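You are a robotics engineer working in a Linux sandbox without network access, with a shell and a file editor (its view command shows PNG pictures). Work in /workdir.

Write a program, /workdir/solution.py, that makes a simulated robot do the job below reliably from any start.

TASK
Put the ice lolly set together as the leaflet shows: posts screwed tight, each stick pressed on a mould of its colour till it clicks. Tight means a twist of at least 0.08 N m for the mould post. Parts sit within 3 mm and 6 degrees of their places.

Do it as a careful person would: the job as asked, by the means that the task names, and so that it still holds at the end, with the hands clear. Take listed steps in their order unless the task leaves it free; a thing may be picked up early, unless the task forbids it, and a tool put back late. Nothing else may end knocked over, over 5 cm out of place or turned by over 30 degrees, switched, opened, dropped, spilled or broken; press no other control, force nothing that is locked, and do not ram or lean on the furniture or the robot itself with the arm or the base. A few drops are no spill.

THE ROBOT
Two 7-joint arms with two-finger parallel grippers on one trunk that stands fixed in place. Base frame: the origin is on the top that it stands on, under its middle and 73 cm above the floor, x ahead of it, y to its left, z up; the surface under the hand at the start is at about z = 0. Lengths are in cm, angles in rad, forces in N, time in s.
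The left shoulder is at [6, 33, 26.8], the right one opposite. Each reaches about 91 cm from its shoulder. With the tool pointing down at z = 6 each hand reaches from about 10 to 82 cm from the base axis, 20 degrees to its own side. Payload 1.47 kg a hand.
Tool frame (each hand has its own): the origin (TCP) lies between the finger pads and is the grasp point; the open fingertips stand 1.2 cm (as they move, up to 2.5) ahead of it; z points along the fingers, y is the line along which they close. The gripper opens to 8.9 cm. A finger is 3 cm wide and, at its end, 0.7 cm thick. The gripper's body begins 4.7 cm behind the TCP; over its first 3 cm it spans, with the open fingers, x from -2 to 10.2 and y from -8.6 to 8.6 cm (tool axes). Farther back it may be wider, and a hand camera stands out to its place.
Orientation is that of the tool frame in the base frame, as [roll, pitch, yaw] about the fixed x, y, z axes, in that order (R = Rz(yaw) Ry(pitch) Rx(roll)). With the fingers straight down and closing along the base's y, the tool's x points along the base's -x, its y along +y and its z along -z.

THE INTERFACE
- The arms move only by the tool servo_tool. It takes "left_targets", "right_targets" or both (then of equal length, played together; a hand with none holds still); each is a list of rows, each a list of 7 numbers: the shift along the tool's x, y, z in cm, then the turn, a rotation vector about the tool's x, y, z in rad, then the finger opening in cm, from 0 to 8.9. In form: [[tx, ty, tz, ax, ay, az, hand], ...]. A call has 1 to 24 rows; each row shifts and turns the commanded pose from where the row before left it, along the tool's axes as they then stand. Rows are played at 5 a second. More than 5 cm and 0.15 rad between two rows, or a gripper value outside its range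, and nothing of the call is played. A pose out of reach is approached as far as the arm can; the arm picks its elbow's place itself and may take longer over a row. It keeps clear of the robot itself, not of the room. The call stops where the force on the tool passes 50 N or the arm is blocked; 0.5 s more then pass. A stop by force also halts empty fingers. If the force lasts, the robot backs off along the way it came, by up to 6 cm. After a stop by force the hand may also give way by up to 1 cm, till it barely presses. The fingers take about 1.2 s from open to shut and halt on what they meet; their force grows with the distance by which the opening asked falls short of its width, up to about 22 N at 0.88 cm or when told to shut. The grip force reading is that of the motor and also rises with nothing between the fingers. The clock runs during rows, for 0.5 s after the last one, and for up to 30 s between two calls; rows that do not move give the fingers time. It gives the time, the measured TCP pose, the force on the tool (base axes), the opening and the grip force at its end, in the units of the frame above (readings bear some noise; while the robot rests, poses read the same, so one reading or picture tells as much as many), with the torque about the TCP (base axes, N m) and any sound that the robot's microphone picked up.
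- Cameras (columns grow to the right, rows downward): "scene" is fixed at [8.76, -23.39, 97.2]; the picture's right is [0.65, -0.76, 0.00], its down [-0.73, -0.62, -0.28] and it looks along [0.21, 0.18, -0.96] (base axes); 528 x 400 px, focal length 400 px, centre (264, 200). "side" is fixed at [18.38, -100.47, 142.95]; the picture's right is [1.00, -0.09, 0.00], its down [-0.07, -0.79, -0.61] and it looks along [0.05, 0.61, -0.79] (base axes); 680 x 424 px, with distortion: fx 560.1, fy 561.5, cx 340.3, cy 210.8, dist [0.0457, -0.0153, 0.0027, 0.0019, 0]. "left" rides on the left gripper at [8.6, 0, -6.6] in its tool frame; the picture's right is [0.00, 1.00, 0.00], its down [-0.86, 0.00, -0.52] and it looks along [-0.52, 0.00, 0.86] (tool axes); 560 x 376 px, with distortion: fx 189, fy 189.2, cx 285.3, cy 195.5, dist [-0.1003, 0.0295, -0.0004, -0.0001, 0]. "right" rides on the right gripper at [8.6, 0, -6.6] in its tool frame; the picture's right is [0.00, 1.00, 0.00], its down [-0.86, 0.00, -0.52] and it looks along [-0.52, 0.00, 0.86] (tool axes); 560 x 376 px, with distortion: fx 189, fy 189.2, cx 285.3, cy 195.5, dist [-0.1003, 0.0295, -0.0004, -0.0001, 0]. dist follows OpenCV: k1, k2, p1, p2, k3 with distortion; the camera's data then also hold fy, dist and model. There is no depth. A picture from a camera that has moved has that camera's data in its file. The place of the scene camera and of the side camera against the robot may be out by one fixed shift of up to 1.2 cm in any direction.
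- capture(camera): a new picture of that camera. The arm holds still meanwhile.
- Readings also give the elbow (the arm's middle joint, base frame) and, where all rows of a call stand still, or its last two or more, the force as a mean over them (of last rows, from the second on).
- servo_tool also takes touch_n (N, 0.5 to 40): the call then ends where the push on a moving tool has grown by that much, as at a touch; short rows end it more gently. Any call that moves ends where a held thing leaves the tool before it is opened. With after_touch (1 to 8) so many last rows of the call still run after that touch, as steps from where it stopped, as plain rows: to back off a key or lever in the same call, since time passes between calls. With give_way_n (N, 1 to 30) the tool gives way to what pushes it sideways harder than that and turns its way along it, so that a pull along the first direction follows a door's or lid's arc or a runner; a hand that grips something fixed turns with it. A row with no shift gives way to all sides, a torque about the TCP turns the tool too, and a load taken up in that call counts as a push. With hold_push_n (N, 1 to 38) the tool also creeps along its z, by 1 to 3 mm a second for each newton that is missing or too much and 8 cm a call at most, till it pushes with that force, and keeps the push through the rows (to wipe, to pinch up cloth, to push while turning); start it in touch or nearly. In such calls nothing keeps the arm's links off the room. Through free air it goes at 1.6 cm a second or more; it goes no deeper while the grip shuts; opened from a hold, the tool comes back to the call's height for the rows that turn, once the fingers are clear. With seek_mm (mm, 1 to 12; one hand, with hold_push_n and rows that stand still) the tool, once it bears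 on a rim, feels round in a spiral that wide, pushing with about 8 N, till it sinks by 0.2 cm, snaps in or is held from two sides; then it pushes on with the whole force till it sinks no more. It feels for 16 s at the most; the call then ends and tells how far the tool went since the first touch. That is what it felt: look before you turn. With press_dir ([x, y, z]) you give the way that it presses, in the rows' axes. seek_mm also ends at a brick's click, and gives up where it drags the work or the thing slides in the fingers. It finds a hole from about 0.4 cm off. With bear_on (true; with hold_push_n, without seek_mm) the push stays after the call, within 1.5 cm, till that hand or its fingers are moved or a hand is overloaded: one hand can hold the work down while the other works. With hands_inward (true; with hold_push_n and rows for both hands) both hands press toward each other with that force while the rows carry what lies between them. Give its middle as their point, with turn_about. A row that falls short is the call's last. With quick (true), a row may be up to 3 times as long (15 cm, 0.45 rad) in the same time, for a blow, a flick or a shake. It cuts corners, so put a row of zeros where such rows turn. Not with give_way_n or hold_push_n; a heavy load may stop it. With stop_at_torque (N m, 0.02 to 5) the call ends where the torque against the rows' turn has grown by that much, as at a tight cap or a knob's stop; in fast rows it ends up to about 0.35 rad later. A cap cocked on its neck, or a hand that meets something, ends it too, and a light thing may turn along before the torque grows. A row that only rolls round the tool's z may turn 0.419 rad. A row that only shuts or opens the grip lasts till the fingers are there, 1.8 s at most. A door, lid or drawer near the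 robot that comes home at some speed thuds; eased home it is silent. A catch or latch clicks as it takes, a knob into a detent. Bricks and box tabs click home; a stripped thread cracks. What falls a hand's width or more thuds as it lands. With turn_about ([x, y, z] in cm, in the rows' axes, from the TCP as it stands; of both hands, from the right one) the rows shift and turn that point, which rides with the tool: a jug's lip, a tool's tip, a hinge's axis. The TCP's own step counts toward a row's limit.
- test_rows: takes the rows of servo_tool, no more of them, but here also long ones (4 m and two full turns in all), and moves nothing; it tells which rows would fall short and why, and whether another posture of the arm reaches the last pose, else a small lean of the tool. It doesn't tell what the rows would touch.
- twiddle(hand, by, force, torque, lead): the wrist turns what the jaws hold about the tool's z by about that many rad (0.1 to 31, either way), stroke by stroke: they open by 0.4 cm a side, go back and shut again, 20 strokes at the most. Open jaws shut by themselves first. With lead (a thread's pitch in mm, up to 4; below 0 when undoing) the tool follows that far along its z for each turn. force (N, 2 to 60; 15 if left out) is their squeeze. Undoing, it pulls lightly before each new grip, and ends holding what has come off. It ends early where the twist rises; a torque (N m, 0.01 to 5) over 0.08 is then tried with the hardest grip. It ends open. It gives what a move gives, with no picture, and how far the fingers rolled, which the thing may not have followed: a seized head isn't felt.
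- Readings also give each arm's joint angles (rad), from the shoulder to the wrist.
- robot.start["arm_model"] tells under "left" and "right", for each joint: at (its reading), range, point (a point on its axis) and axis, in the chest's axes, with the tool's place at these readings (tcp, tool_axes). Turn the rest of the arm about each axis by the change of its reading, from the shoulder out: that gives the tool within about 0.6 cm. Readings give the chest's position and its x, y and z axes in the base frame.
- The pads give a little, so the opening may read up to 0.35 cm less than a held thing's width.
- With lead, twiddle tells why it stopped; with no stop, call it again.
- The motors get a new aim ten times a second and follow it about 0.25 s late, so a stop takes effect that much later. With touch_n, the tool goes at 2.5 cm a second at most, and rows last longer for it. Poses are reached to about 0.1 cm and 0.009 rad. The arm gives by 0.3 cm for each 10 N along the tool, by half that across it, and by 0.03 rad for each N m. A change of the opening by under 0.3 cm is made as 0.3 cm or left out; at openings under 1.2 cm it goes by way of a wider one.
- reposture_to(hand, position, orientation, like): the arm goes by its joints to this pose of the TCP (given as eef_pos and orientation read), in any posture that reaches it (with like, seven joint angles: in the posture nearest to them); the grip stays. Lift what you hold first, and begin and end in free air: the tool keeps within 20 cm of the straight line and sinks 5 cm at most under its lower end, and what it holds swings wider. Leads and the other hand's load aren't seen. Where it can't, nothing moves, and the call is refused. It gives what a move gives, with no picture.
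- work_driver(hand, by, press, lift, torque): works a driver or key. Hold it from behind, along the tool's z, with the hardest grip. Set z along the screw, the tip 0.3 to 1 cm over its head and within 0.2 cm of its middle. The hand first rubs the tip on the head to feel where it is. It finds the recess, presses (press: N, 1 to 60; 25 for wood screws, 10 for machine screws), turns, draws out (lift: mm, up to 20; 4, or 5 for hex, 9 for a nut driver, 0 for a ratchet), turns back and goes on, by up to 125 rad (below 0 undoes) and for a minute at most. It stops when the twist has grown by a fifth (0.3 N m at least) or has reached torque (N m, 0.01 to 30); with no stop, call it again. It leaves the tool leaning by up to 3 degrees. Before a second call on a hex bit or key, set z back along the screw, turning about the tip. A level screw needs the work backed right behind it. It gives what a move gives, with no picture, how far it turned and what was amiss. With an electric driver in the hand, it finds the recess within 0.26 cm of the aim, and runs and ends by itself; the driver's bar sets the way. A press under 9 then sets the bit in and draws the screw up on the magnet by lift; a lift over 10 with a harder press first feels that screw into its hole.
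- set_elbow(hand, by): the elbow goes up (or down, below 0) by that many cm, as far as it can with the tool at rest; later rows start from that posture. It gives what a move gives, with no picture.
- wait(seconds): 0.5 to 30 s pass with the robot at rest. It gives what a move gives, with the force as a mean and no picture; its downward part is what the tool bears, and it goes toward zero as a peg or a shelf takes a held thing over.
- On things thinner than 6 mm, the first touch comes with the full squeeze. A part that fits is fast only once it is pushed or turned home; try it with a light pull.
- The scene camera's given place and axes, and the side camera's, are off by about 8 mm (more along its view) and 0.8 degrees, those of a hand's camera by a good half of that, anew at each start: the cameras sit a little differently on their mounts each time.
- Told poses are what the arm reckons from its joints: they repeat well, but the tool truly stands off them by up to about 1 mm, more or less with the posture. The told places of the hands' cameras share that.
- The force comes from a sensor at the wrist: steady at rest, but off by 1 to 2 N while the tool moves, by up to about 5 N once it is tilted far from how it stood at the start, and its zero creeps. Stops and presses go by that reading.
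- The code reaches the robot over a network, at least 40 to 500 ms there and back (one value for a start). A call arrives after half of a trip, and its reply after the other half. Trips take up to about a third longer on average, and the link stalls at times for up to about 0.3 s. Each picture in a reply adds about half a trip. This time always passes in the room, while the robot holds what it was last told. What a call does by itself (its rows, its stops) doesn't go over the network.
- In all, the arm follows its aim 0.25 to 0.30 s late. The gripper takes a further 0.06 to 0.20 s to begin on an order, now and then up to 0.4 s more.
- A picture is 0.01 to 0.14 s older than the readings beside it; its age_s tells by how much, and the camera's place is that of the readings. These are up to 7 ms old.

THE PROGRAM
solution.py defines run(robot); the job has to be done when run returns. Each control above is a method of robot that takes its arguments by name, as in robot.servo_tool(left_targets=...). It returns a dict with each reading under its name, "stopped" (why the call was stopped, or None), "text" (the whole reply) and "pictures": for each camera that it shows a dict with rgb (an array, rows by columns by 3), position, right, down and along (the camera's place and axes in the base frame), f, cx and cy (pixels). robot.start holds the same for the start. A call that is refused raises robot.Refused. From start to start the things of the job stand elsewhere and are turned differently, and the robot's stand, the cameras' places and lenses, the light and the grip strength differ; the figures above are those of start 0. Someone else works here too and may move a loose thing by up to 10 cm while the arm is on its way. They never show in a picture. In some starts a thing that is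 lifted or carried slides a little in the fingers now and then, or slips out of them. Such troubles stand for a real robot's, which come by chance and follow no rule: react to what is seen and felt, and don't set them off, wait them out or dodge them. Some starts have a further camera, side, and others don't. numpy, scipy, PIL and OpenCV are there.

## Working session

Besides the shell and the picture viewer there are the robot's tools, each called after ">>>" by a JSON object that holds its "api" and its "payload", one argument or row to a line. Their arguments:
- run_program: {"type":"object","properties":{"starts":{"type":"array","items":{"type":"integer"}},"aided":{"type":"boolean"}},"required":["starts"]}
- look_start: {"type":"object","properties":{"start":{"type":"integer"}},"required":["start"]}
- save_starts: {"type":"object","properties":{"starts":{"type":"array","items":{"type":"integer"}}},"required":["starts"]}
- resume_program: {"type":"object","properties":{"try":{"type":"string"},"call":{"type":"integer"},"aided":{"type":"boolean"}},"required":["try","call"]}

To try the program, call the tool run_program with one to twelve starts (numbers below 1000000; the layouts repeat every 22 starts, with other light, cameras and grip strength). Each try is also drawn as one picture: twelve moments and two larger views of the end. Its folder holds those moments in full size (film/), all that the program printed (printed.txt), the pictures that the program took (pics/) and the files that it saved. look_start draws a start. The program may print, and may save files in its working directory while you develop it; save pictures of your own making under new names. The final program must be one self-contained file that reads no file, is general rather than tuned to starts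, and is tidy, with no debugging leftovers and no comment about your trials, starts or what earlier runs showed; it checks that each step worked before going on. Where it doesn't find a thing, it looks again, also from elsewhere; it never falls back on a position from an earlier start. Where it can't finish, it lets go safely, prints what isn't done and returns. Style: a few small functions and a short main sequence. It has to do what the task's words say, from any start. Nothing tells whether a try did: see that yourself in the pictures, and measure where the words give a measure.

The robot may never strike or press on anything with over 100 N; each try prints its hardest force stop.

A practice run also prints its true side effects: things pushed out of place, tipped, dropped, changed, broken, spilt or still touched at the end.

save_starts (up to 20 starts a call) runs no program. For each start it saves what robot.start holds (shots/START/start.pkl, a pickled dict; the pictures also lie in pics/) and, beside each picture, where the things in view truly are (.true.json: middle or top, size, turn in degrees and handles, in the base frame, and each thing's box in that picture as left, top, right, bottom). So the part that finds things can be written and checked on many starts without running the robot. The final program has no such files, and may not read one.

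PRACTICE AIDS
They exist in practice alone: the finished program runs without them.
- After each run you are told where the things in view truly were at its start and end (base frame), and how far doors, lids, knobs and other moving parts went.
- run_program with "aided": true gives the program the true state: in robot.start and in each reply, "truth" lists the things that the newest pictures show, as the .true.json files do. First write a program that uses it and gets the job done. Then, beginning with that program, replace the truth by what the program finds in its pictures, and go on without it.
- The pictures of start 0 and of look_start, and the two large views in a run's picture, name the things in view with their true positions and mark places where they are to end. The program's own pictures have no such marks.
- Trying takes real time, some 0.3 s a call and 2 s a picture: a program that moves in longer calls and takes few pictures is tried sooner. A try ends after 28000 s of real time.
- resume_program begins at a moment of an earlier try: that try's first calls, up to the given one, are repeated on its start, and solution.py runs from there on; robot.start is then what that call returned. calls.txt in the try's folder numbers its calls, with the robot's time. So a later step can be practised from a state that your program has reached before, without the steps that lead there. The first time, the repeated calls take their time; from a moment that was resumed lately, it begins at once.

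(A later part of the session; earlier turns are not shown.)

```bash
cd /workdir; cat src/a_base* src/b_vision*
```

```text
"""Puts the ice lolly set together: posts, deck, moulds, sticks.

Lengths are in cm, angles in rad, forces in N. A pose is a 4 x 4 matrix in the robot's base frame.
A part's own frame has its origin under its middle, x along its length and z up.
"""
import functools
import itertools
from collections import namedtuple

import cv2
import numpy as np
from numpy.linalg import inv, norm
from scipy.spatial.transform import Rotation

# ------------------------------------------------------------------------------------ the set

# Each part is a few convex pieces, each piece a stack of rounded rectangles:
# (height, half length, half width, corner radius).
SHAPES = {
    'base': [[(0, 11.4, 5.55, 1.0), (1.0, 11.57, 5.8, 1.15)]],
    'post': [[(0, .95, .95, .94), (6.2, .95, .95, .94)], [(6.2, .48, .48, .47), (7.4, .35, .35, .34)]],
    'deck': [[(0, 11.4, 5.5, .05), (.4, 11.4, 5.5, .05)]],
    'mould': [[(0, 1.55, .7, .65), (6.0, 1.92, 1.1, 1.0)], [(6.0, 2.33, 1.3, 1.22), (6.3, 2.33, 1.3, 1.22)],
              [(6.3, 2.0, 1.1, .98), (8.4, 2.03, 1.12, .98)]],
    'stick': [[(0, .57, .15, .05), (5.6, .57, .15, .05)], [(5.65, 2.45, 1.33, 1.25), (6.05, 2.5, 1.38, 1.28)],
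              [(6.05, .78, .39, .2), (10.2, .78, .39, .2)]],
}
# How a part is gripped: how far down it the fingertips reach, its width across and its width along.
GRIPS = {'post': (4.0, 1.9, 1.9), 'deck': (-1.0, 2.9, None), 'mould': (6.55, 2.3, 4.05), 'stick': (6.35, .8, 1.6)}
SEAT_HEIGHTS = {'post': 0.8, 'deck': 7.0, 'mould': 1.4, 'stick': 4.2}
STUD_X, THREAD_PITCH, THREAD_ANGLE = 9.9, 0.2, 18.7
# The leaflet's view from above, with x pointing to the robot's left.
SLOTS = [(colour, x, y) for colour, x in (('orange', 5.6), ('yellow', 0), ('purple', -5.6)) for y in (2.6, -2.6)]

# ------------------------------------------------------------------------------------ geometry

UP = np.array([0., 0., 1.])
DOWNWARD = np.diag([1., -1., -1., 1.])
Box = namedtuple('Box', 'pose halves rounding owner', defaults=(0, None))


class Trouble(Exception):
    """A step did not work."""


def pose(position=(0, 0, 0), turn=(0, 0, 0)):
    matrix = np.eye(4)
    matrix[:3, :3] = cv2.Rodrigues(np.array(turn, float))[0]
    matrix[:3, 3] = position
    return matrix


def upright(position, yaw):
    return pose(position, (0, 0, yaw))


def tool_pose(position, heading, lean=(0, 0, 0)):
    """Fingers down, the camera to the side of heading, the whole then tipped by lean."""
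    return pose(position, lean) @ upright((0, 0, 0), heading) @ DOWNWARD


def raised(matrix, height):
    return pose((0, 0, height)) @ matrix


def apply(matrix, points):
    return np.asarray(points) @ matrix[:3, :3].T + matrix[:3, 3]


def yaw_of(matrix):
    return np.arctan2(matrix[1, 0], matrix[0, 0])


def wrap(angle):
    return (angle + np.pi) % (2 * np.pi) - np.pi


def drift(before, after):
    """How far a part has gone between two poses, a turn of 0.15 rad counting as 1 cm."""
    step = inv(before) @ after
    return norm(step[:3, 3]) + Rotation.from_matrix(step[:3, :3]).magnitude() / 0.15


def ring(height, half_length, half_width, radius, per_corner=5):
    angles = np.concatenate([np.linspace(0, np.pi / 2, per_corner) + k * np.pi / 2 for k in range(4)])
    corners = np.repeat([[1, 1], [-1, 1], [-1, -1], [1, -1]], per_corner, axis=0)
    flat = corners * [half_length - radius, half_width - radius] + radius * np.c_[np.cos(angles), np.sin(angles)]
    return np.c_[flat, np.full(len(flat), height)]


PIECES = {kind: [np.vstack([ring(*r) for r in piece]) for piece in shape] for kind, shape in SHAPES.items()}
# What is outlined in a picture: convex bodies (1) and holes (-1).
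OUTLINES = {kind: [(piece, 1) for piece in pieces] for kind, pieces in PIECES.items()}
OUTLINES['deck'] = [(ring(.4, 11.4, 5.5, .02), 1)] + [(ring(.4, 2.05, 1.15, 1) + [x, y, 0], -1) for _, x, y in SLOTS]
OUTLINES['deck'] += [(ring(.4, .54, .54, .53) + [x, 0, 0], -1) for x in (STUD_X, -STUD_X)]


class Part:
    def __init__(self, kind, colour, where=None, rack=0.0):
        self.kind, self.colour, self.pose = kind, colour, where
        self.rack = rack                # the top of the rack that it was found in
        self.placed = kind == 'base'

    def __str__(self):
        return f'{self.colour} {self.kind}'

    @property
    def position(self):
        return self.pose[:3, 3]

    @property
    def middle(self):
        return apply(self.pose, (0, 0, SHAPES[self.kind][-1][-1][0] / 2))

    @property
    def stands(self):
        return self.pose[2, 2] > 0.99

    def points(self):
        return apply(self.pose, np.vstack(PIECES[self.kind]))

    def boxes(self):
        spans = [(piece.min(0), piece.max(0)) for piece in PIECES[self.kind]]
        return [Box(self.pose @ pose((low + high) / 2), (high - low) / 2, 0, self) for low, high in spans]


# ------------------------------------------------------------------------------------ the arms

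WRIST = 24.7        # from the wrist's axis to the TCP


def tip_reach(opening):
    """How far the fingertips stand ahead of the TCP; they swing forward as they close."""
    return np.sqrt(5.5 ** 2 - (opening / 2 - 0.9) ** 2) - 3.0


def hand_balls(opening):
    """The gripper as balls (x, y, z, radius) in the tool frame; the bulky parts have some room to spare."""
    tip, gap = tip_reach(opening), opening / 2
    finger = [(x, gap + .35, tip - .35, .35) for x in (-1.15, 0, 1.15)]
    finger += [(x, gap + .65, tip - back, .7) for x in (-.8, .8) for back in (1.6, 3, 4.2)]
    finger += [(0, gap + 1.8, tip - 5.6, 1.3), (0, 4.8 + opening / 3, -4.2 - opening / 4, 1.4),
               (0, 2.7, -5.8, 3.1), (0, 2, -9.5, 3.7), (-4.2, 1, -8.9, 2.3), (-4.2, 1, -10.2, 2.3)]
    middle = [(0, 0, -back, 5.0) for back in (14, 19, 25)] + [(8.9, 0, -7.2, 2.7), (5.5, 0, -10, 1.4)]
    return np.vstack([finger, np.array(finger) * [1, -1, 1, 1], middle])


class Arm:
    """One arm. It keeps count of the commanded pose, aim, since all rows are steps from that."""

    def __init__(self, robot, side):
        self.robot, self.side, self.sign = robot, side, 1 if side == 'left' else -1
        self.shoulder = np.array([6, 33 * self.sign, 26.8])
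        self.mount, self.white = np.zeros(6), np.full(3, 150, np.float32)
        self.load = self.held = self.source = None      # the part in the fingers, how it sits there, where it lay
        self.grasp = self.clicks = 0                    # the width of that part; how many clicks were heard
        self.read(robot.start)
        self.aim, self.opening = self.pose, min(self.width, 8.9)

    def read(self, reply):
        def value(name):
            return reply[f'{self.side}_{name}']
        self.pose = pose(value('eef_pos'), Rotation.from_euler('xyz', value('orientation')).as_rotvec())
        self.width, self.joints = value('grip_width'), value('joint angles')
        self.push, self.stopped, self.text = value('wrist_force')[2], reply['stopped'], reply['text']
        self.clicks += 'snap' in self.text

    @property
    def holds(self):
        return self.load is not None and abs(self.width - self.grasp) < 0.4

    def polar(self, where):
        """Radius, azimuth and height about the shoulder, the wrist's roll and the tool's lean."""
        axis = np.cross(where[:3, 2], UP)
        lean = axis * np.arctan2(norm(axis), -where[2, 2]) / max(norm(axis), 1e-9)
        x, y, _ = where[:3, 3] - self.shoulder
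        wrist = where[:3, 3] - WRIST * where[:3, 2] - self.shoulder
        azimuth, plane = np.arctan2(y, x), np.arctan2(wrist[1], wrist[0])
        roll = wrap(yaw_of(pose(turn=-lean) @ where) - plane) + wrap(plane - azimuth)
        return np.array([np.hypot(x, y), azimuth, where[2, 3], roll, lean[0], lean[1]])

    def from_polar(self, radius, azimuth, height, roll=0, lean_x=0, lean_y=0):
        x, y = self.shoulder[:2] + radius * np.array([np.cos(azimuth), np.sin(azimuth)])
        return tool_pose((x, y, height), azimuth + roll, (lean_x, lean_y, 0))

    def parking(self):
        return self.from_polar(38, 0.95 * self.sign, 36, np.clip(self.polar(self.aim)[3], -1.6, 1.6))

    @property
    def parked(self):
        return norm((self.parking() - self.aim)[:3, 3]) < 5

    def route(self, stops, pace=4.0):
        """Poses a row apart: round the shoulder, the wrist turning the way that its last joint allows."""
        here, poses = self.polar(self.aim), []
        here[3] += 2 * np.pi * np.round((self.sign * (self.joints[4] + self.joints[6]) - here[3]) / (2 * np.pi))
        for stop in stops:
            step = self.polar(stop) - here
            if abs(here[3] + step[3]) > 2.75:
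                step[3] = wrap(step[3])
            length = norm([step[0], step[1] * max(here[0], here[0] + step[0]), step[2]])
            count = int(max(length / pace, (abs(step[1] + step[3]) + norm(step[4:])) / 0.14)) + 1
            poses += [self.from_polar(*(here + step * (k + 1) / count)) for k in range(count)] + [stop]
            here = here + step
        return poses

    def rows(self, poses):
        steps = [inv(a) @ b for a, b in zip([self.aim] + poses, poses)]
        return [[*map(float, step[:3, 3]), *map(float, Rotation.from_matrix(step[:3, :3]).as_rotvec()),
                 float(self.opening)] for step in steps]

    def can_follow(self, stops):
        poses = self.route(stops)
        rows = self.rows(poses[::-(len(poses) // 24 + 1)][::-1])
        return 'fall short' not in self.robot.test_rows(**{self.side + '_targets': rows})['text']

    def servo(self, poses, **options):
        self.read(self.robot.servo_tool(**{self.side + '_targets': self.rows(poses)}, **options))
        halted = self.stopped or 'out of reach' in self.text
        self.aim = self.pose if halted or 'hold_push_n' in options else poses[-1]
        if self.load and not self.holds:
            raise Trouble(f'the {self.load} has slipped')
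        return halted

    def play(self, poses, **options):
        """Runs through the poses and tells whether it ended early: by a stop that the options ask for, or the reach."""
        for first in range(0, len(poses), 24):
            if self.servo(poses[first:first + 24], **options):
                if self.stopped and not (options and ' asked' in self.stopped):
                    raise Trouble(f'the {self.side} arm was halted: {self.stopped}')
                return True
        return False

    def move(self, *stops):
        for stop in stops:
            if self.play(self.route([stop])):
                self.shift_elbow(-5 if self.joints[3] > 3 else 20)      # a folded arm gets nearer with its elbow out
                self.play(self.route([stop]))
            miss = self.pose[:3, 3] - stop[:3, 3]
            if norm(miss) > 0.6:
                self.aim = self.pose
                raise Trouble(f'the {self.side} arm fell short by {norm(miss):.1f} cm')
        self.aim = pose(0.3 * (self.pose - self.aim)[:3, 3]) @ self.aim

    def lower(self, depth, touch, step=0.5):
        """Goes straight down by depth, and tells whether it ended sooner, as at a push of touch newtons."""
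        count = int(depth / step) + 1
        return self.play([raised(self.aim, -depth * (k + 1) / count) for k in range(count)], touch_n=touch)

    def seek(self, width_mm):
        """Feels round for the hole whose rim the part in the fingers bears on."""
        self.servo([self.aim] * 4, hold_push_n=12, seek_mm=width_mm, press_dir=(-self.aim[2, :3]).tolist())

    def grip(self, opening):
        self.opening = opening
        self.play([self.aim])

    def shift_elbow(self, by):
        self.read(self.robot.set_elbow(hand=self.side, by=by))
        self.aim = self.pose

    def settle(self, where):
        """Goes by the joints to this pose, in an ordinary elbow-up posture."""
        _, azimuth, _, roll, _, _ = self.polar(where)
        like = [-self.sign * azimuth, -0.3, 0, 2.0, 0, 1.3, self.sign * roll]
        self.read(self.robot.reposture_to(
            hand=self.side, position=where[:3, 3].tolist(), like=[float(q) for q in like],
            orientation=Rotation.from_matrix(where[:3, :3]).as_euler('xyz').tolist()))
        self.aim = self.pose

    def balls(self, where=None, opening=None):
        balls = hand_balls(self.opening if opening is None else opening)
        return np.c_[apply(self.aim if where is None else where, balls[:, :3]), balls[:, 3]]


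# ------------------------------------------------------------------------------------ seeing

GRID = np.stack(np.meshgrid(np.arange(-12, 70, 0.5), np.arange(-95, 65, 0.5), indexing='ij'), -1)
SPHERE = np.array([p / norm(p) for p in itertools.product((-1, 0, 1), repeat=3) if any(p)])
# How far a fit may shift and turn a part (x, y, z, roll, pitch, yaw).
RESTING = np.array([2, 2, .02, .001, .001, .3])
LOOSE = np.array([1, 1, .4, .1, .1, .3])


def ramp(value, low, high):
    return np.clip((value - low) / (high - low), 0, 1)


def likeness(rgb, colour):
    """How much each pixel looks like the colour, from 0 to 1; in rgb the deck's white is 1."""
    red, green, blue = rgb.transpose(2, 0, 1)
    total = red + green + blue + 0.1
    rosy, warm = (red - green) / total, ((red + green) / 2 - blue) / total
    if colour == 'white':
        return 1.5 * np.minimum(rgb.min(2), 1.1)
    if colour == 'grey':
        return ramp(np.hypot(rosy, warm), 0.08, 0.03) * ramp(green - red, 0.09, 0.035) * ramp(total, 0.7, 1.1)
    if colour == 'blue':
        return ramp(-warm, 0.03, 0.13) * ramp(rosy, 0.02, -0.02)
    if colour == 'orange':
        return ramp(rosy - 0.55 * warm, 0, 0.08) * ramp(warm - 0.1 * rosy, 0, 0.06)
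    if colour == 'yellow':
        return ramp(warm - 2.2 * rosy, 0, 0.14) * ramp(warm, 0.03, 0.13)
    return ramp(rosy, 0.01, 0.09) * ramp(0.8 * rosy - warm, -0.02, 0.08)


def sample(image, pixels):
    columns, rows = pixels.astype(np.float32).transpose(2, 0, 1)
    return cv2.remap(image, columns, rows, cv2.INTER_LINEAR)


class View:
    """A picture from a hand's camera. The arm keeps what is learnt of that camera's mount and colour cast."""

    def __init__(self, arm, picture, hands):
        axes = Rotation.from_matrix(np.transpose([picture['right'], picture['down'], picture['along']]))
        self.arm, self.picture, self.room = arm, picture, None
        self.told = pose(picture['position'], axes.as_rotvec())
        self.rgb, self.maps = cv2.GaussianBlur(picture['rgb'].astype(np.float32), (0, 0), 0.7), {}
        self.light = np.log(self.rgb.sum(2) + 30)
        self.clear = np.zeros_like(self.light)
        self.clear[4:-4, 4:-4] = 1
        for ball in hands:
            surface = ball[:3] + (ball[3] + 0.15) * SPHERE
            surface = surface[apply(inv(self.eye), surface)[:, 2] > 0.5]
            if len(surface) > 13:
                cv2.fillConvexPoly(self.clear, cv2.convexHull(self.project(surface).astype(np.int32)), 0)

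    @property
    def eye(self):
        return self.told @ pose(self.arm.mount[:3], self.arm.mount[3:])

    def project(self, points):
        local, lens = apply(inv(self.eye), points), self.picture
        x, y = np.clip(local[:, :2] / np.maximum(local[:, 2:], 0.01), -3, 3).T
        (k1, k2, p1, p2, k3), r2 = lens['dist'], x * x + y * y
        gain = 1 + r2 * (k1 + r2 * (k2 + r2 * k3)) + 2 * (p1 * y + p2 * x)
        return np.c_[(x * gain + p2 * r2) * lens['f'] + lens['cx'], (y * gain + p1 * r2) * lens['fy'] + lens['cy']] - 0.5

    def map(self, colour):
        key = (colour, *self.arm.white)
        if key not in self.maps:
            self.maps[key] = likeness(self.rgb / self.arm.white, colour).astype(np.float32)
        return self.maps[key]

    def fall(self, colour, inner, outer):
        """How much more the inner pixels look like the colour than the outer ones."""
        fall = sample(self.map(colour), inner) - sample(self.map(colour), outer)
        if colour == 'grey':            # in glare a post differs from the table in brightness alone
            fall += np.minimum(2 * abs(sample(self.light, inner) - sample(self.light, outer)), 0.5)
        return fall

    def shows(self, pixels):
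        return sample(self.clear, pixels[None])[0] > 0.99

    def outline(self, part):
        """The visible points of the part's outline (in its own frame), their pixels and outward normals."""
        points, ahead, signs, owners, sides = [], [], [], [], []
        for index, (corners, sign) in enumerate(OUTLINES[part.kind]):
            pixels = self.project(apply(part.pose, corners))
            loop = cv2.convexHull(pixels.astype(np.float32), returnPoints=False)[:, 0]
            loop = np.r_[loop, loop[0]]
            steps = np.diff(pixels[loop], axis=0)
            length = np.r_[0, np.cumsum(norm(steps, axis=1))]
            marks = np.linspace(0, length[-1], int(np.clip(length[-1] / 2.5, 8, 250)), endpoint=False)
            for store, at in ((points, marks), (ahead, marks + 0.2)):
                store.append(np.transpose([np.interp(at, length, axis) for axis in corners[loop].T]))
            signs, owners = signs + [sign] * len(marks), owners + [index] * len(marks)
            sides.append((pixels[loop[:-1]], steps[:, ::-1] * [1, -1] / (norm(steps, axis=1)[:, None] + 1e-9)))
        points = np.vstack(points)
        world = apply(part.pose, points)
        pixels = self.project(world)
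        along = self.project(apply(part.pose, np.vstack(ahead))) - pixels
        normals = along[:, ::-1] * [1, -1] * (signs / (norm(along, axis=1) + 1e-9))[:, None]
        keep = self.shows(pixels) & self.shows(pixels + 2 * normals) & (norm(along, axis=1) > 0)
        keep &= (world[:, 2] > part.rack) | (part.rack == 0)
        if part.kind == 'deck':         # edges whose wall is in view are unsharp
            keep &= ((self.project(world - 0.4 * part.pose[:3, 2]) - pixels) * normals).sum(1) < 0.4
        else:
            for index, (starts, outward) in enumerate(sides):
                keep &= np.equal(owners, index) | ((pixels @ outward.T - (starts * outward).sum(1)).max(1) > 0.5)
        keep[keep] = ~self.room.hides(self.eye[:3, 3], world[keep], part)
        return points[keep], pixels[keep], normals[keep]

    def edges(self, part, reach):
        """Outline points, their normals, and the pixels up to reach away where the part's colour ends."""
        points, pixels, normals = self.outline(part)
        if not len(points):
            return points, normals, pixels
        steps, outward = np.arange(-reach - 0.5, reach + 0.6, 0.5), normals[:, None]
        line = pixels[:, None] + steps[:, None] * outward
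        fall = sum(self.fall(part.colour, line - by * outward, line + by * outward) for by in (0.5, 1))
        best = np.argmax((fall * np.exp(-0.35 * (steps / reach) ** 2))[:, 1:-1], axis=1) + 1
        before, peak, after = (fall[np.arange(len(fall)), best + k] for k in (-1, 0, 1))
        offset = steps[best] + np.clip(0.25 * (before - after) / np.minimum(before + after - 2 * peak, -1e-6), -.5, .5)
        found = peak > 0.15
        return points[found], normals[found], (pixels + offset[:, None] * normals)[found]


def match(parts, views, share=1.0):
    """How sharply the parts' colours end along their outlines, or the faintest share of them: near 0 if not there."""
    falls = [np.zeros(15)]
    for view, part in itertools.product(views, parts):
        _, pixels, normals = view.outline(part)
        if len(pixels):
            falls.append(view.fall(part.colour, pixels[None] - 1.8 * normals, pixels[None] + 1.8 * normals)[0])
    falls = np.sort(np.concatenate(falls))
    return falls[:int(share * len(falls))].mean()


def fit(parts, views, freedom, pivot=None, calibrate=None, reaches=(7, 4, 2.5, 2)):
    """Moves the parts as one, about pivot, till their outlines lie on the edges in the views.

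    With calibrate (an arm), that arm's camera mount is fitted too. It returns the match."""
    pivot = pose(parts[0].middle) if pivot is None else pivot
    starts, mount = [inv(pivot) @ part.pose for part in parts], None if calibrate is None else calibrate.mount
    spread = np.r_[freedom, 0.5, [] if calibrate is None else [1, 1, 1, .015, .015, .015]]

    def misses(state, found):
        for part, start in zip(parts, starts):
            part.pose = pivot @ pose(state[:3], state[3:6]) @ start
        if calibrate is not None:
            calibrate.mount = mount + state[7:]
        return np.concatenate([[]] + [((view.project(apply(part.pose, points)) - pixels) * normals).sum(1) + state[6]
                                      for view, part, points, normals, pixels in found if len(points)])

    state = np.zeros(len(spread))
    for reach in reaches:
        found = [(view, part, *view.edges(part, reach)) for view in views for part in parts]
        miss = misses(state, found)
        slope = np.transpose([misses(state + 1e-4 * nudge, found) - miss for nudge in np.eye(len(state))]) / 1e-4
        step = np.zeros(len(state))
        for scale in reach / np.array([1, 2, 3, 4, 4]):
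            weighted = slope.T / (1 + ((miss + slope @ step) / scale) ** 2) ** 2
            step = -np.linalg.solve(weighted @ slope + np.diag(spread ** -2), weighted @ miss + state * spread ** -2)
        state = state + step
        misses(state, found)
    return match(parts, views)


@functools.cache
def probes(kind):
    """Points just inside a part, and points just outside it."""
    inside, outside = [], [[(x + dx, y, 0.4) for _, x, y in SLOTS for dx in (-1, 0, 1)]] if kind == 'deck' else []
    for piece in SHAPES[kind]:
        low, high = np.array(piece[0]), np.array(piece[-1])
        for level in np.linspace(high, low, int((high[0] - low[0]) / 1.5) + 1):
            for store, by in ((inside, -min(0.7, level[2])), (outside, 1.1)):
                corners = ring(level[0], *(level[1:3] + by), max(level[3] + by, 0), 2)
                store += [corners + share * (np.roll(corners, 1, axis=0) - corners)
                          for share in np.arange(0, 1, 4 / max(4, 2 * level[1]))]
    return np.vstack(inside), np.vstack(outside)


def spots(like, views, allowed, count):
    """Where the views, laid over one another, look most like a part that rests like this one: scored guesses."""
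    margin = 28

    @functools.cache
    def layer(height):
        points = np.c_[GRID.reshape(-1, 2), np.full(GRID.size // 2, height)]
        total, weight = 0, 0.3
        for view in views:
            pixels = view.project(points).reshape(GRID.shape)
            seen = sample(view.clear, pixels)
            total, weight = total + seen * sample(view.map(like.colour), pixels), weight + seen
        return np.pad(total / weight, margin)

    turns = np.arange(0, np.pi, np.pi / 36) if like.kind in ('base', 'deck') else np.arange(0, np.pi, np.pi / 12)
    poses = [upright((0, 0, 0), turn) @ like.pose for turn in turns]
    scores = np.zeros((len(poses), *GRID.shape[:2]), np.float32)
    for score, where in zip(scores, poses):
        for points, sign in zip(probes(like.kind), (1, -1)):
            points = apply(where, points)
            points = points[points[:, 2] >= like.rack + 0.2 * (like.rack > 0)]
            for x, y, z in np.round(points * [2, 2, 1] + [margin, margin, 0]).astype(int):
                score += layer(z)[x:x + score.shape[0], y:y + score.shape[1]] * (sign / len(points))
    best = np.where(allowed, scores.max(0), -1)
    for _ in range(count):
        cell = np.unravel_index(best.argmax(), best.shape)
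        where = pose((*GRID[cell], 0)) @ poses[scores[:, cell[0], cell[1]].argmax()]
        yield best[cell], Part(like.kind, like.colour, where, like.rack)
        best[norm(GRID - GRID[cell], axis=2) < 3] = -1


def nearest(views, part, count=5):
    """The closest views that have the part in them."""
    showing = [view for view in views if view.shows(view.project(part.middle[None]))[0]]
    return sorted(showing, key=lambda view: norm(view.eye[:3, 3] - part.middle))[:count]
```

```bash
cd /workdir; cat src/c_plan* src/d_bench*
```

```text
# ------------------------------------------------------------------------------------ planning

FIXTURES = [Box(pose((0, 0, -50)), (300, 300, 50)),                                       # the table
            Box(pose((1, 0, 5.2)), (8.2, 3.5, 5.2)), Box(pose((-1, 0, 20)), (3, 3, 20))]  # the trunk
# The ways to vary a grip: a tilt of the tool in the plane of the pads, or a shift across the fingers.
VARIANTS = [(0, 0), (0, 0.8), (0, -0.8), *((way * tilt, 0) for tilt in np.radians([10, 20, 32, 45, 58, 75, 90])
                                           for way in (1, -1))]


class Room:
    """Boxes that a hand has to keep clear of and that a camera cannot see through."""

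    def __init__(self, boxes):
        frames, self.owners = inv([box.pose for box in boxes]), [box.owner for box in boxes]
        self.turns, self.shifts = frames[:, :3, :3].transpose(0, 2, 1), frames[:, None, :3, 3]
        self.halves = np.array([box.halves for box in boxes])[:, None]
        self.rounding = np.array([box.rounding for box in boxes])[:, None]

    def gap(self, balls):
        outside = np.maximum(np.abs(balls[:, :3] @ self.turns + self.shifts) - self.halves, 0)
        return (norm(outside, axis=2) - self.rounding - balls[:, 3]).min()

    def hides(self, eye, points, part):
        """Which of the part's points lie behind something else, as seen from eye."""
        start = eye[None] @ self.turns + self.shifts
        way = (points - eye) @ self.turns + 1e-9
        middle, half = -start / way, (self.halves + self.rounding[..., None] * 0.9) / np.abs(way)
        enter, leave = (middle - half).max(2), (middle + half).min(2)
        others = [owner is not part for owner in self.owners]
        return ((0 < enter) & (enter < np.minimum(leave, 0.995)))[others].any(0)


def holds_on(kind, stands):
    """Where the middle between the fingertips may be on a part, in its frame, with the width there and a cost."""
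    lowest, across, along = GRIPS[kind]
    count = 12 if kind == 'post' else 4
    straight = kind == 'deck' or (kind == 'post' and stands)
    for turn, (pitch, shift) in itertools.product(range(count), VARIANTS[:1] if straight else VARIANTS):
        width, heading = along if turn % 2 else across, 2 * np.pi * turn / count
        height = lowest + 1.5 * (np.cos(pitch) + abs(np.sin(pitch)))
        if width is not None:
            tips = tool_pose((0, 0, height), heading) @ pose(turn=(0, pitch, 0)) @ pose((shift, 0, 1.5))
            yield tips, width, abs(shift) + 0.5 * (width != across)
        if kind == 'post' and not stands and pitch == 0:        # by its two ends
            for way in (1, -1):
                yield upright((0, 0, 3.7), heading) @ pose(turn=(way * np.pi / 2, 0, 0)) @ pose((shift, 0, .8)), 7.4, 3


def grasps(part):
    """Tool poses that would grip the part, each with the width between the pads and a cost."""
    floor = 0 if part.stands else part.points()[:, 2].min()
    for tips, width, cost in holds_on(part.kind, part.stands):
        tips = part.pose @ tips
        if tips[2, 2] < -0.5 and abs(tips[2, 1]) < 0.3:
            corner = apply(tips, [(x, y, 0) for x in (-1.5, 1.5) for y in (-width / 2, width / 2)])[:, 2].min()
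            tool = raised(tips, max(0, floor + 0.15 - corner)) @ pose((0, 0, -tip_reach(width)))
            yield tool, width, cost + 2 * np.arccos(min(-tool[2, 2], 1))


def strain(arm, tool, opening, room):
    """The cost of a tool pose: small where there is room and the joints are far from their ends."""
    wrist = tool[:3, 3] - WRIST * tool[:3, 2] - arm.shoulder
    stretch, fold = norm(wrist + 6 * UP), np.hypot(max(norm(wrist[:2]) - 7.6, 0), wrist[2])
    if tool[2, 2] > -0.5 or stretch > 70.5 or fold < 10.5 or norm(wrist[:2]) < 13.5:
        return np.inf
    gap, to_other_shoulder = room.gap(arm.balls(tool, opening)), norm(tool[:2, 3] - arm.shoulder[:2] * [1, -1])
    excess = [0.4 - gap, stretch - 65, 13.5 - fold, abs(arm.polar(tool)[3]) - 2.4, 28 - to_other_shoulder]
    return np.maximum(excess, 0) @ [2, 0.3, 0.5, 3, 0.3] if gap > 0.05 else np.inf



# ------------------------------------------------------------------------------------ finding the parts

def lying(height, tilt, half_length):
    """The rests of a part on its side, its top to either end."""
    rest = pose((0, half_length, height), (np.pi / 2 + tilt, 0, 0))
    return [(rest, 0), (upright((0, 0, 0), np.pi) @ rest, 0)]


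# The ways in which a loose part may rest, each with the top of the rack that it then stands in.
RESTS = {'deck': [(pose((0, 0, 2)), 0), (pose(), 0)], 'post': [(pose(), 0), *lying(.95, 0, 3.7)],
         'mould': [(pose((0, 0, .6)), 3.0), (pose(), 0), *lying(.7, -.1, 4.2)],
         'stick': [(pose((0, 0, .8)), 5.8), *lying(2.75, .23, 5.0)]}
# How a part that is let go of at its seat may stick there, seen from the seat.
CAUGHT = {'post': [pose((0, 0, .4)), *(upright((0, 0, .6), yaw) @ pose(turn=(.4, 0, 0)) for yaw in range(6))],
          'deck': [pose()], 'mould': [pose()], 'stick': [pose((0, 0, height)) for height in (0, 1.1, 2.2, 3.3)]}
SEEN = 0.3      # the least match of a part that is really there


def grade(parts, views, freedom, **options):
    """Fits the parts, and tells how surely they are there: a wrong guess is faint along a part of its outline."""
    quality = fit(parts, views, freedom, **options)
    return quality + 2 * match(parts, views, 0.5) if quality > SEEN else -np.inf


def screen(views, parts):
    """Tells the views which parts may hide others."""
    room = Room(FIXTURES[1:] + [box for part in parts for box in part.boxes()])
    for view in views:
        view.room = room


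class Bench:
    """What is known of the table, and how the arms get about over it."""

    def __init__(self, robot):
        self.robot = robot
        self.arms = self.left, self.right = Arm(robot, 'left'), Arm(robot, 'right')
        self.base, self.deck = Part('base', 'blue'), Part('deck', 'white')
        self.parts = [self.base, self.deck, *(Part(kind, colour) for kind in ('mould', 'stick') for colour, _, _ in SLOTS),
                      Part('post', 'grey'), Part('post', 'grey')]
        self.centre, self.leaflet_foot, self.furniture, self.neighbour = None, None, [], []
        self.sights = []            # the views of the set since it was last touched
        self.pending = None         # the part last taken up and the seat that it was meant for
        self.surveyed = self.steadying = False

    def other(self, arm):
        return self.right if arm is self.left else self.left

    def built(self):
        return [part for part in self.parts if part.placed]

    def loose(self, kind):
        return [part for part in self.parts if part.kind == kind and not part.placed]

    def seats(self, part):
        """The part's free places, turned in each way that it may sit there, in the base's frame."""
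        places = {'post': [(STUD_X, 0), (-STUD_X, 0)], 'deck': [(0, 0)]}.get(part.kind)
        places = places or [(x, y) for colour, x, y in SLOTS if colour == part.colour]
        taken = [apply(inv(self.base.pose), p.position)[:2] for p in self.built() if p.kind == part.kind]
        turns = 6 if part.kind == 'post' else 2
        return [upright((*place, SEAT_HEIGHTS[part.kind]), 2 * np.pi * turn / turns)
                for place in places if all(norm(other - place) > 2 for other in taken) for turn in range(turns)]

    def found(self):
        return [part for part in self.parts if part.pose is not None]

    def obstacles(self, arm, without=(), own_column=True):
        other = self.other(arm)
        boxes = FIXTURES + self.furniture + self.neighbour
        boxes += [box for part in self.found() if part not in without for box in part.boxes()]
        boxes.append(Box(pose(other.shoulder * [1, 1, .5]), (0, 0, 16), 4.8))
        if self.leaflet_foot is not None:
            boxes.append(Box(pose(self.leaflet_foot, (0, 0.66, 0)) @ pose((5, 0, 17)), (5, 24, 17)))
        if own_column:
            boxes.append(Box(pose(arm.shoulder * [1, 1, .5]), (0, 0, 16), 7))
        if self.steadying and arm is self.right:
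            boxes += [Box(pose(ball[:3]), (0, 0, 0), ball[3] - 0.3) for ball in other.balls()]
        return boxes

    def room(self, arm, *without, own_column=True):
        return Room(self.obstacles(arm, without, own_column))

    def clearings(self, part):
        """The emptiest spots of the table."""
        room, spots = Room(self.obstacles(self.right, [part])[1:]), []
        cells = [self.centre * [1, 1, 0] + (x, y, 0) for x in range(-24, 7, 2) for y in range(-26, 27, 2)]
        cells = [cell for cell in cells if all(norm((cell - arm.shoulder)[:2]) > 25 for arm in self.arms)]
        for gap, *cell in sorted(((room.gap(np.array([[*cell, 0]])), *cell) for cell in cells), reverse=True):
            if gap > 4.5 and all(norm(np.subtract(cell, spot)) > 7 for spot in spots):
                spots.append(cell)
        return spots[:4]

    def travel(self, arm, goal):
        """Goes up, across and down to the goal, as low as leaves room for the hand and its load."""
        room, tried = self.room(arm, arm.load, own_column=False), []
        cargo = np.zeros((0, 3)) if arm.load is None else apply(arm.held, np.vstack(PIECES[arm.load.kind]))
        for height in np.arange(min(arm.aim[2, 3], goal[2, 3], 39), 40, 1.5):
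            ends = [raised(end, max(0, height - end[2, 3])) for end in (arm.aim, goal)]
            way = arm.route(ends, 2.5)[len(arm.route(ends[:1], 2.5)) - 1:]
            gap = min(room.gap(np.vstack([arm.balls(p), np.c_[apply(p, cargo), np.zeros(len(cargo))]])) for p in way)
            tried.append((min(gap, 0.9) - 0.005 * height, ends))
            if gap > 0.9:
                break
        stops = [arm.aim, *max(tried, key=lambda entry: entry[0])[1], goal]
        arm.move(*[b for a, b in zip(stops, stops[1:]) if not np.allclose(a, b)] or [goal])

    def park(self, arm):
        if not arm.parked:
            self.travel(arm, arm.parking())
        if abs(arm.joints[2]) > 0.3:
            arm.settle(arm.parking())

    def make_way(self, arm):
        if not self.steadying:
            self.park(self.other(arm))

    def look(self, arm, where=None):
        if where is not None:
            self.travel(arm, where)
        if arm.load:
            arm.load.pose = arm.pose @ arm.held
        hands = arm.balls(arm.pose, min(arm.width, 8.9))[:-2]
        if self.steadying:
            hands = np.vstack([hands, self.other(arm).balls()])
        view = View(arm, self.robot.capture(camera=arm.side)['pictures'][arm.side], hands)
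        screen([view], self.found())
        return view

    def survey(self):
        """Looks the table over and finds all parts; from the second time on, it looks from more places."""
        views, stations = [], [(33, 38), (23, 30), (42, 30)] if self.surveyed else [(33, 38)]
        self.surveyed = True
        for arm, ys in ((self.left, (22, 2)), (self.right, (-48, -22))):
            self.make_way(arm)
            arm.opening = 8.9
            views += [self.look(arm, tool_pose((x, y, z), 0)) for y in ys for x, z in stations]
        if self.centre is None:
            views += self.calibrate(views)
        self.find_all(views)

    def calibrate(self, views):
        """Finds the deck, and learns each camera's mount and colour cast from close views of it."""
        for arm in self.arms:
            arm.mount = np.zeros(6)
            arm.white[:] = 1.6 * np.median([np.median(view.rgb[:200]) for view in views if view.arm is arm])
        deck, close = self.deck, []
        by_arm = {arm: [view for view in views if view.arm is arm] for arm in self.arms}
        guesses = [guess for _, guess in spots(Part('deck', 'white', *RESTS['deck'][0]), views, True, 5)]
        deck.pose = max(guesses, key=lambda guess: sum(fit([guess], own, RESTING) for own in by_arm.values())).pose
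        self.furniture = [Box(deck.pose @ pose((x, 0, -1)), (1, 5, 1)) for x in (-7.8, 7.8)]        # the deck's rest
        self.furniture.append(Box(deck.pose @ pose((0, 0, -1.7)), (7.8, .6, .3)))
        self.leaflet_foot = deck.position * [1, 1, 0] + [7.5, 0, 0]
        for arm in self.arms[::-1]:
            self.make_way(arm)
            fit([deck], by_arm[arm], RESTING)
            own = [self.look(arm, where) for where in self.round_deck(arm)]
            if fit([deck], own, RESTING * [1, 1, .1, 1, 1, 1], calibrate=arm, reaches=(14, 9, 6, 3, 2, 2)) < 0.45:
                raise Trouble('the deck is not found')
            line = apply(deck.pose, [(x, 0, 0.4) for x in np.linspace(-8, 8, 30)])
            arm.white = np.median(np.vstack([sample(view.rgb, view.project(line)[None])[0] for view in own]), 0)
            close += own
        self.centre = deck.position
        return close

    def round_deck(self, arm):
        azimuth = arm.polar(self.deck.pose @ DOWNWARD)[1]
        for roll, side, height in ((-1.6, 0, 15), (0, 4, 17), (1.6, 0, 15), (0.4, -6, 13)):
            spot = apply(upright(self.deck.position, azimuth + roll), (-3, side, height))
            radius, *rest = arm.polar(tool_pose(spot, azimuth + roll))
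            yield arm.from_polar(min(radius, 66), *rest)

    def find_all(self, views):
        known = self.find_set(views)
        for _, group in itertools.groupby([part for part in self.parts if not part.placed], str):
            group = list(group)
            screen(views, known)
            self.find(group, views, known)
            known += group
        for kind in ('mould', 'stick'):
            self.note_rack([part for part in self.loose(kind) if part.rack])
        for part in self.parts:     # the leaflet leans behind the deck, and behind whatever has rolled up to it
            if not part.stands:
                self.leaflet_foot[0] = np.clip(part.points()[:, 0].max(), self.leaflet_foot[0], self.centre[0] + 11)
        if not self.neighbour:      # someone else's things stand to the left of the moulds
            edge = max(part.position[1] for part in self.loose('mould')) + 14
            self.neighbour = [Box(pose((40, edge + 30, 10)), (40, 30, 10))]
        self.sights = []

    def vacant(self, known, depth):
        """The cells of the grid that are in front of the leaflet and not taken by a known part."""
        allowed = (abs(GRID[..., 1] - self.centre[1]) < 50) & (GRID[..., 0] < self.centre[0] + depth)
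        allowed &= norm(abs(GRID - [6, 0]) - [0, 33], axis=2) > 8.5         # the feet of the arms
        for part in known:
            if part is not self.base:
                local = (GRID - part.middle[:2]) @ part.pose[:2, :2] if part is self.deck else GRID - part.middle[:2]
                allowed &= (abs(local) > ((12, 6) if part is self.deck else 2.2)).any(2)
        return allowed

    def guesses(self, group, views, known):
        """Where these like parts may be: as before, or anywhere; after a mishap also on their side or in a seat."""
        kind, colour = group[0].kind, group[0].colour
        yield from ((0.6, Part(kind, colour, part.pose, part.rack)) for part in group if part.pose is not None)
        for rest in RESTS[kind] if self.pending else RESTS[kind][:1]:
            like = Part(kind, colour, *rest)
            allowed = self.vacant(known, 5 if like.stands and kind != 'post' else 10)
            for score, guess in spots(like, views, allowed, 10 if self.pending else 4):
                in_tray = (abs(apply(inv(self.base.pose), guess.middle)[:2]) < (11, 5.3)).all()
                yield score, Part(kind, colour, raised(guess.pose, 0.4 * in_tray), guess.rack)
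        if self.pending and self.pending[0] in group:
            yield from ((0.6, Part(kind, colour, self.base.pose @ self.pending[1] @ rest)) for rest in CAUGHT[kind])

    def find(self, group, views, known):
        ranked = []
        for score, guess in self.guesses(group, views, known):
            score += grade([guess], nearest(views, guess), RESTING if guess.stands else LOOSE, reaches=(5, 3, 2))
            ranked += [(score, guess)] if score > -np.inf else []
        for part in group:
            if not ranked:
                raise Trouble(f'a {part} is not found')
            best = max(ranked, key=lambda entry: entry[0])[1]
            part.pose, part.rack = best.pose, best.rack
            ranked = [entry for entry in ranked if norm((entry[1].middle - best.middle)[:2]) > 3.5]

    def note_rack(self, parts):
        """Parts in one rack are turned alike; the rack round each of them is in the way from now on."""
        yaw = np.angle(sum(np.exp(2j * yaw_of(part.pose)) for part in parts)) / 2
        for part in parts:
            part.pose = upright(part.position, yaw)
            self.furniture.append(Box(upright((*part.position[:2], part.rack / 2), yaw), (3.4, 2.4, part.rack / 2)))

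    def find_set(self, views):
        """Finds what is built so far, which may have been moved as a whole, and returns its parts."""
        built, top = self.built(), self.deck if self.deck.placed else self.base
        rest = pose((0, 0, SEAT_HEIGHTS['deck'] if self.deck.placed else 0))
        facing, ranked = np.pi / 2 if top.pose is None else yaw_of(top.pose), []

        def put(where):
            for part in built:
                part.pose = part.pose if part is top else where @ inv(top.pose) @ part.pose
            top.pose = where
            screen(views, built)

        guesses = [guess.pose for _, guess in spots(Part(top.kind, top.colour, rest), views, self.vacant([], 6.5), 3)]
        for guess in [top.pose] * (top.pose is not None) + guesses:
            put(upright(guess[:3, 3], facing + wrap(2 * (yaw_of(guess) - facing)) / 2))
            ranked.append((grade(built, nearest(views, top) or views, RESTING), top.pose))
        score, where = max(ranked, key=lambda entry: entry[0])
        put(where)
        if score == -np.inf:
            raise Trouble(f'the {top} is not found')
        return built

    def track(self, view):
        """Follows what is built so far in a new view, in doubt also from higher up. Tells whether it stayed put."""
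        built, before = self.built(), self.base.pose
        fit(built, [view], RESTING, reaches=(12, 7, 4, 2.5, 2))
        if match(built, [view], 1 / 3) < (0.07 if self.deck.placed else 0.25):
            self.find_set([view, self.look(view.arm, raised(view.arm.aim, 14))])
        screen([view], self.found())
        stayed = drift(before, self.base.pose) < 0.7
        self.sights = [view] + (self.sights[:2] if stayed else [])
        fit(built, self.sights, RESTING, reaches=(3, 2))
        return stayed
```

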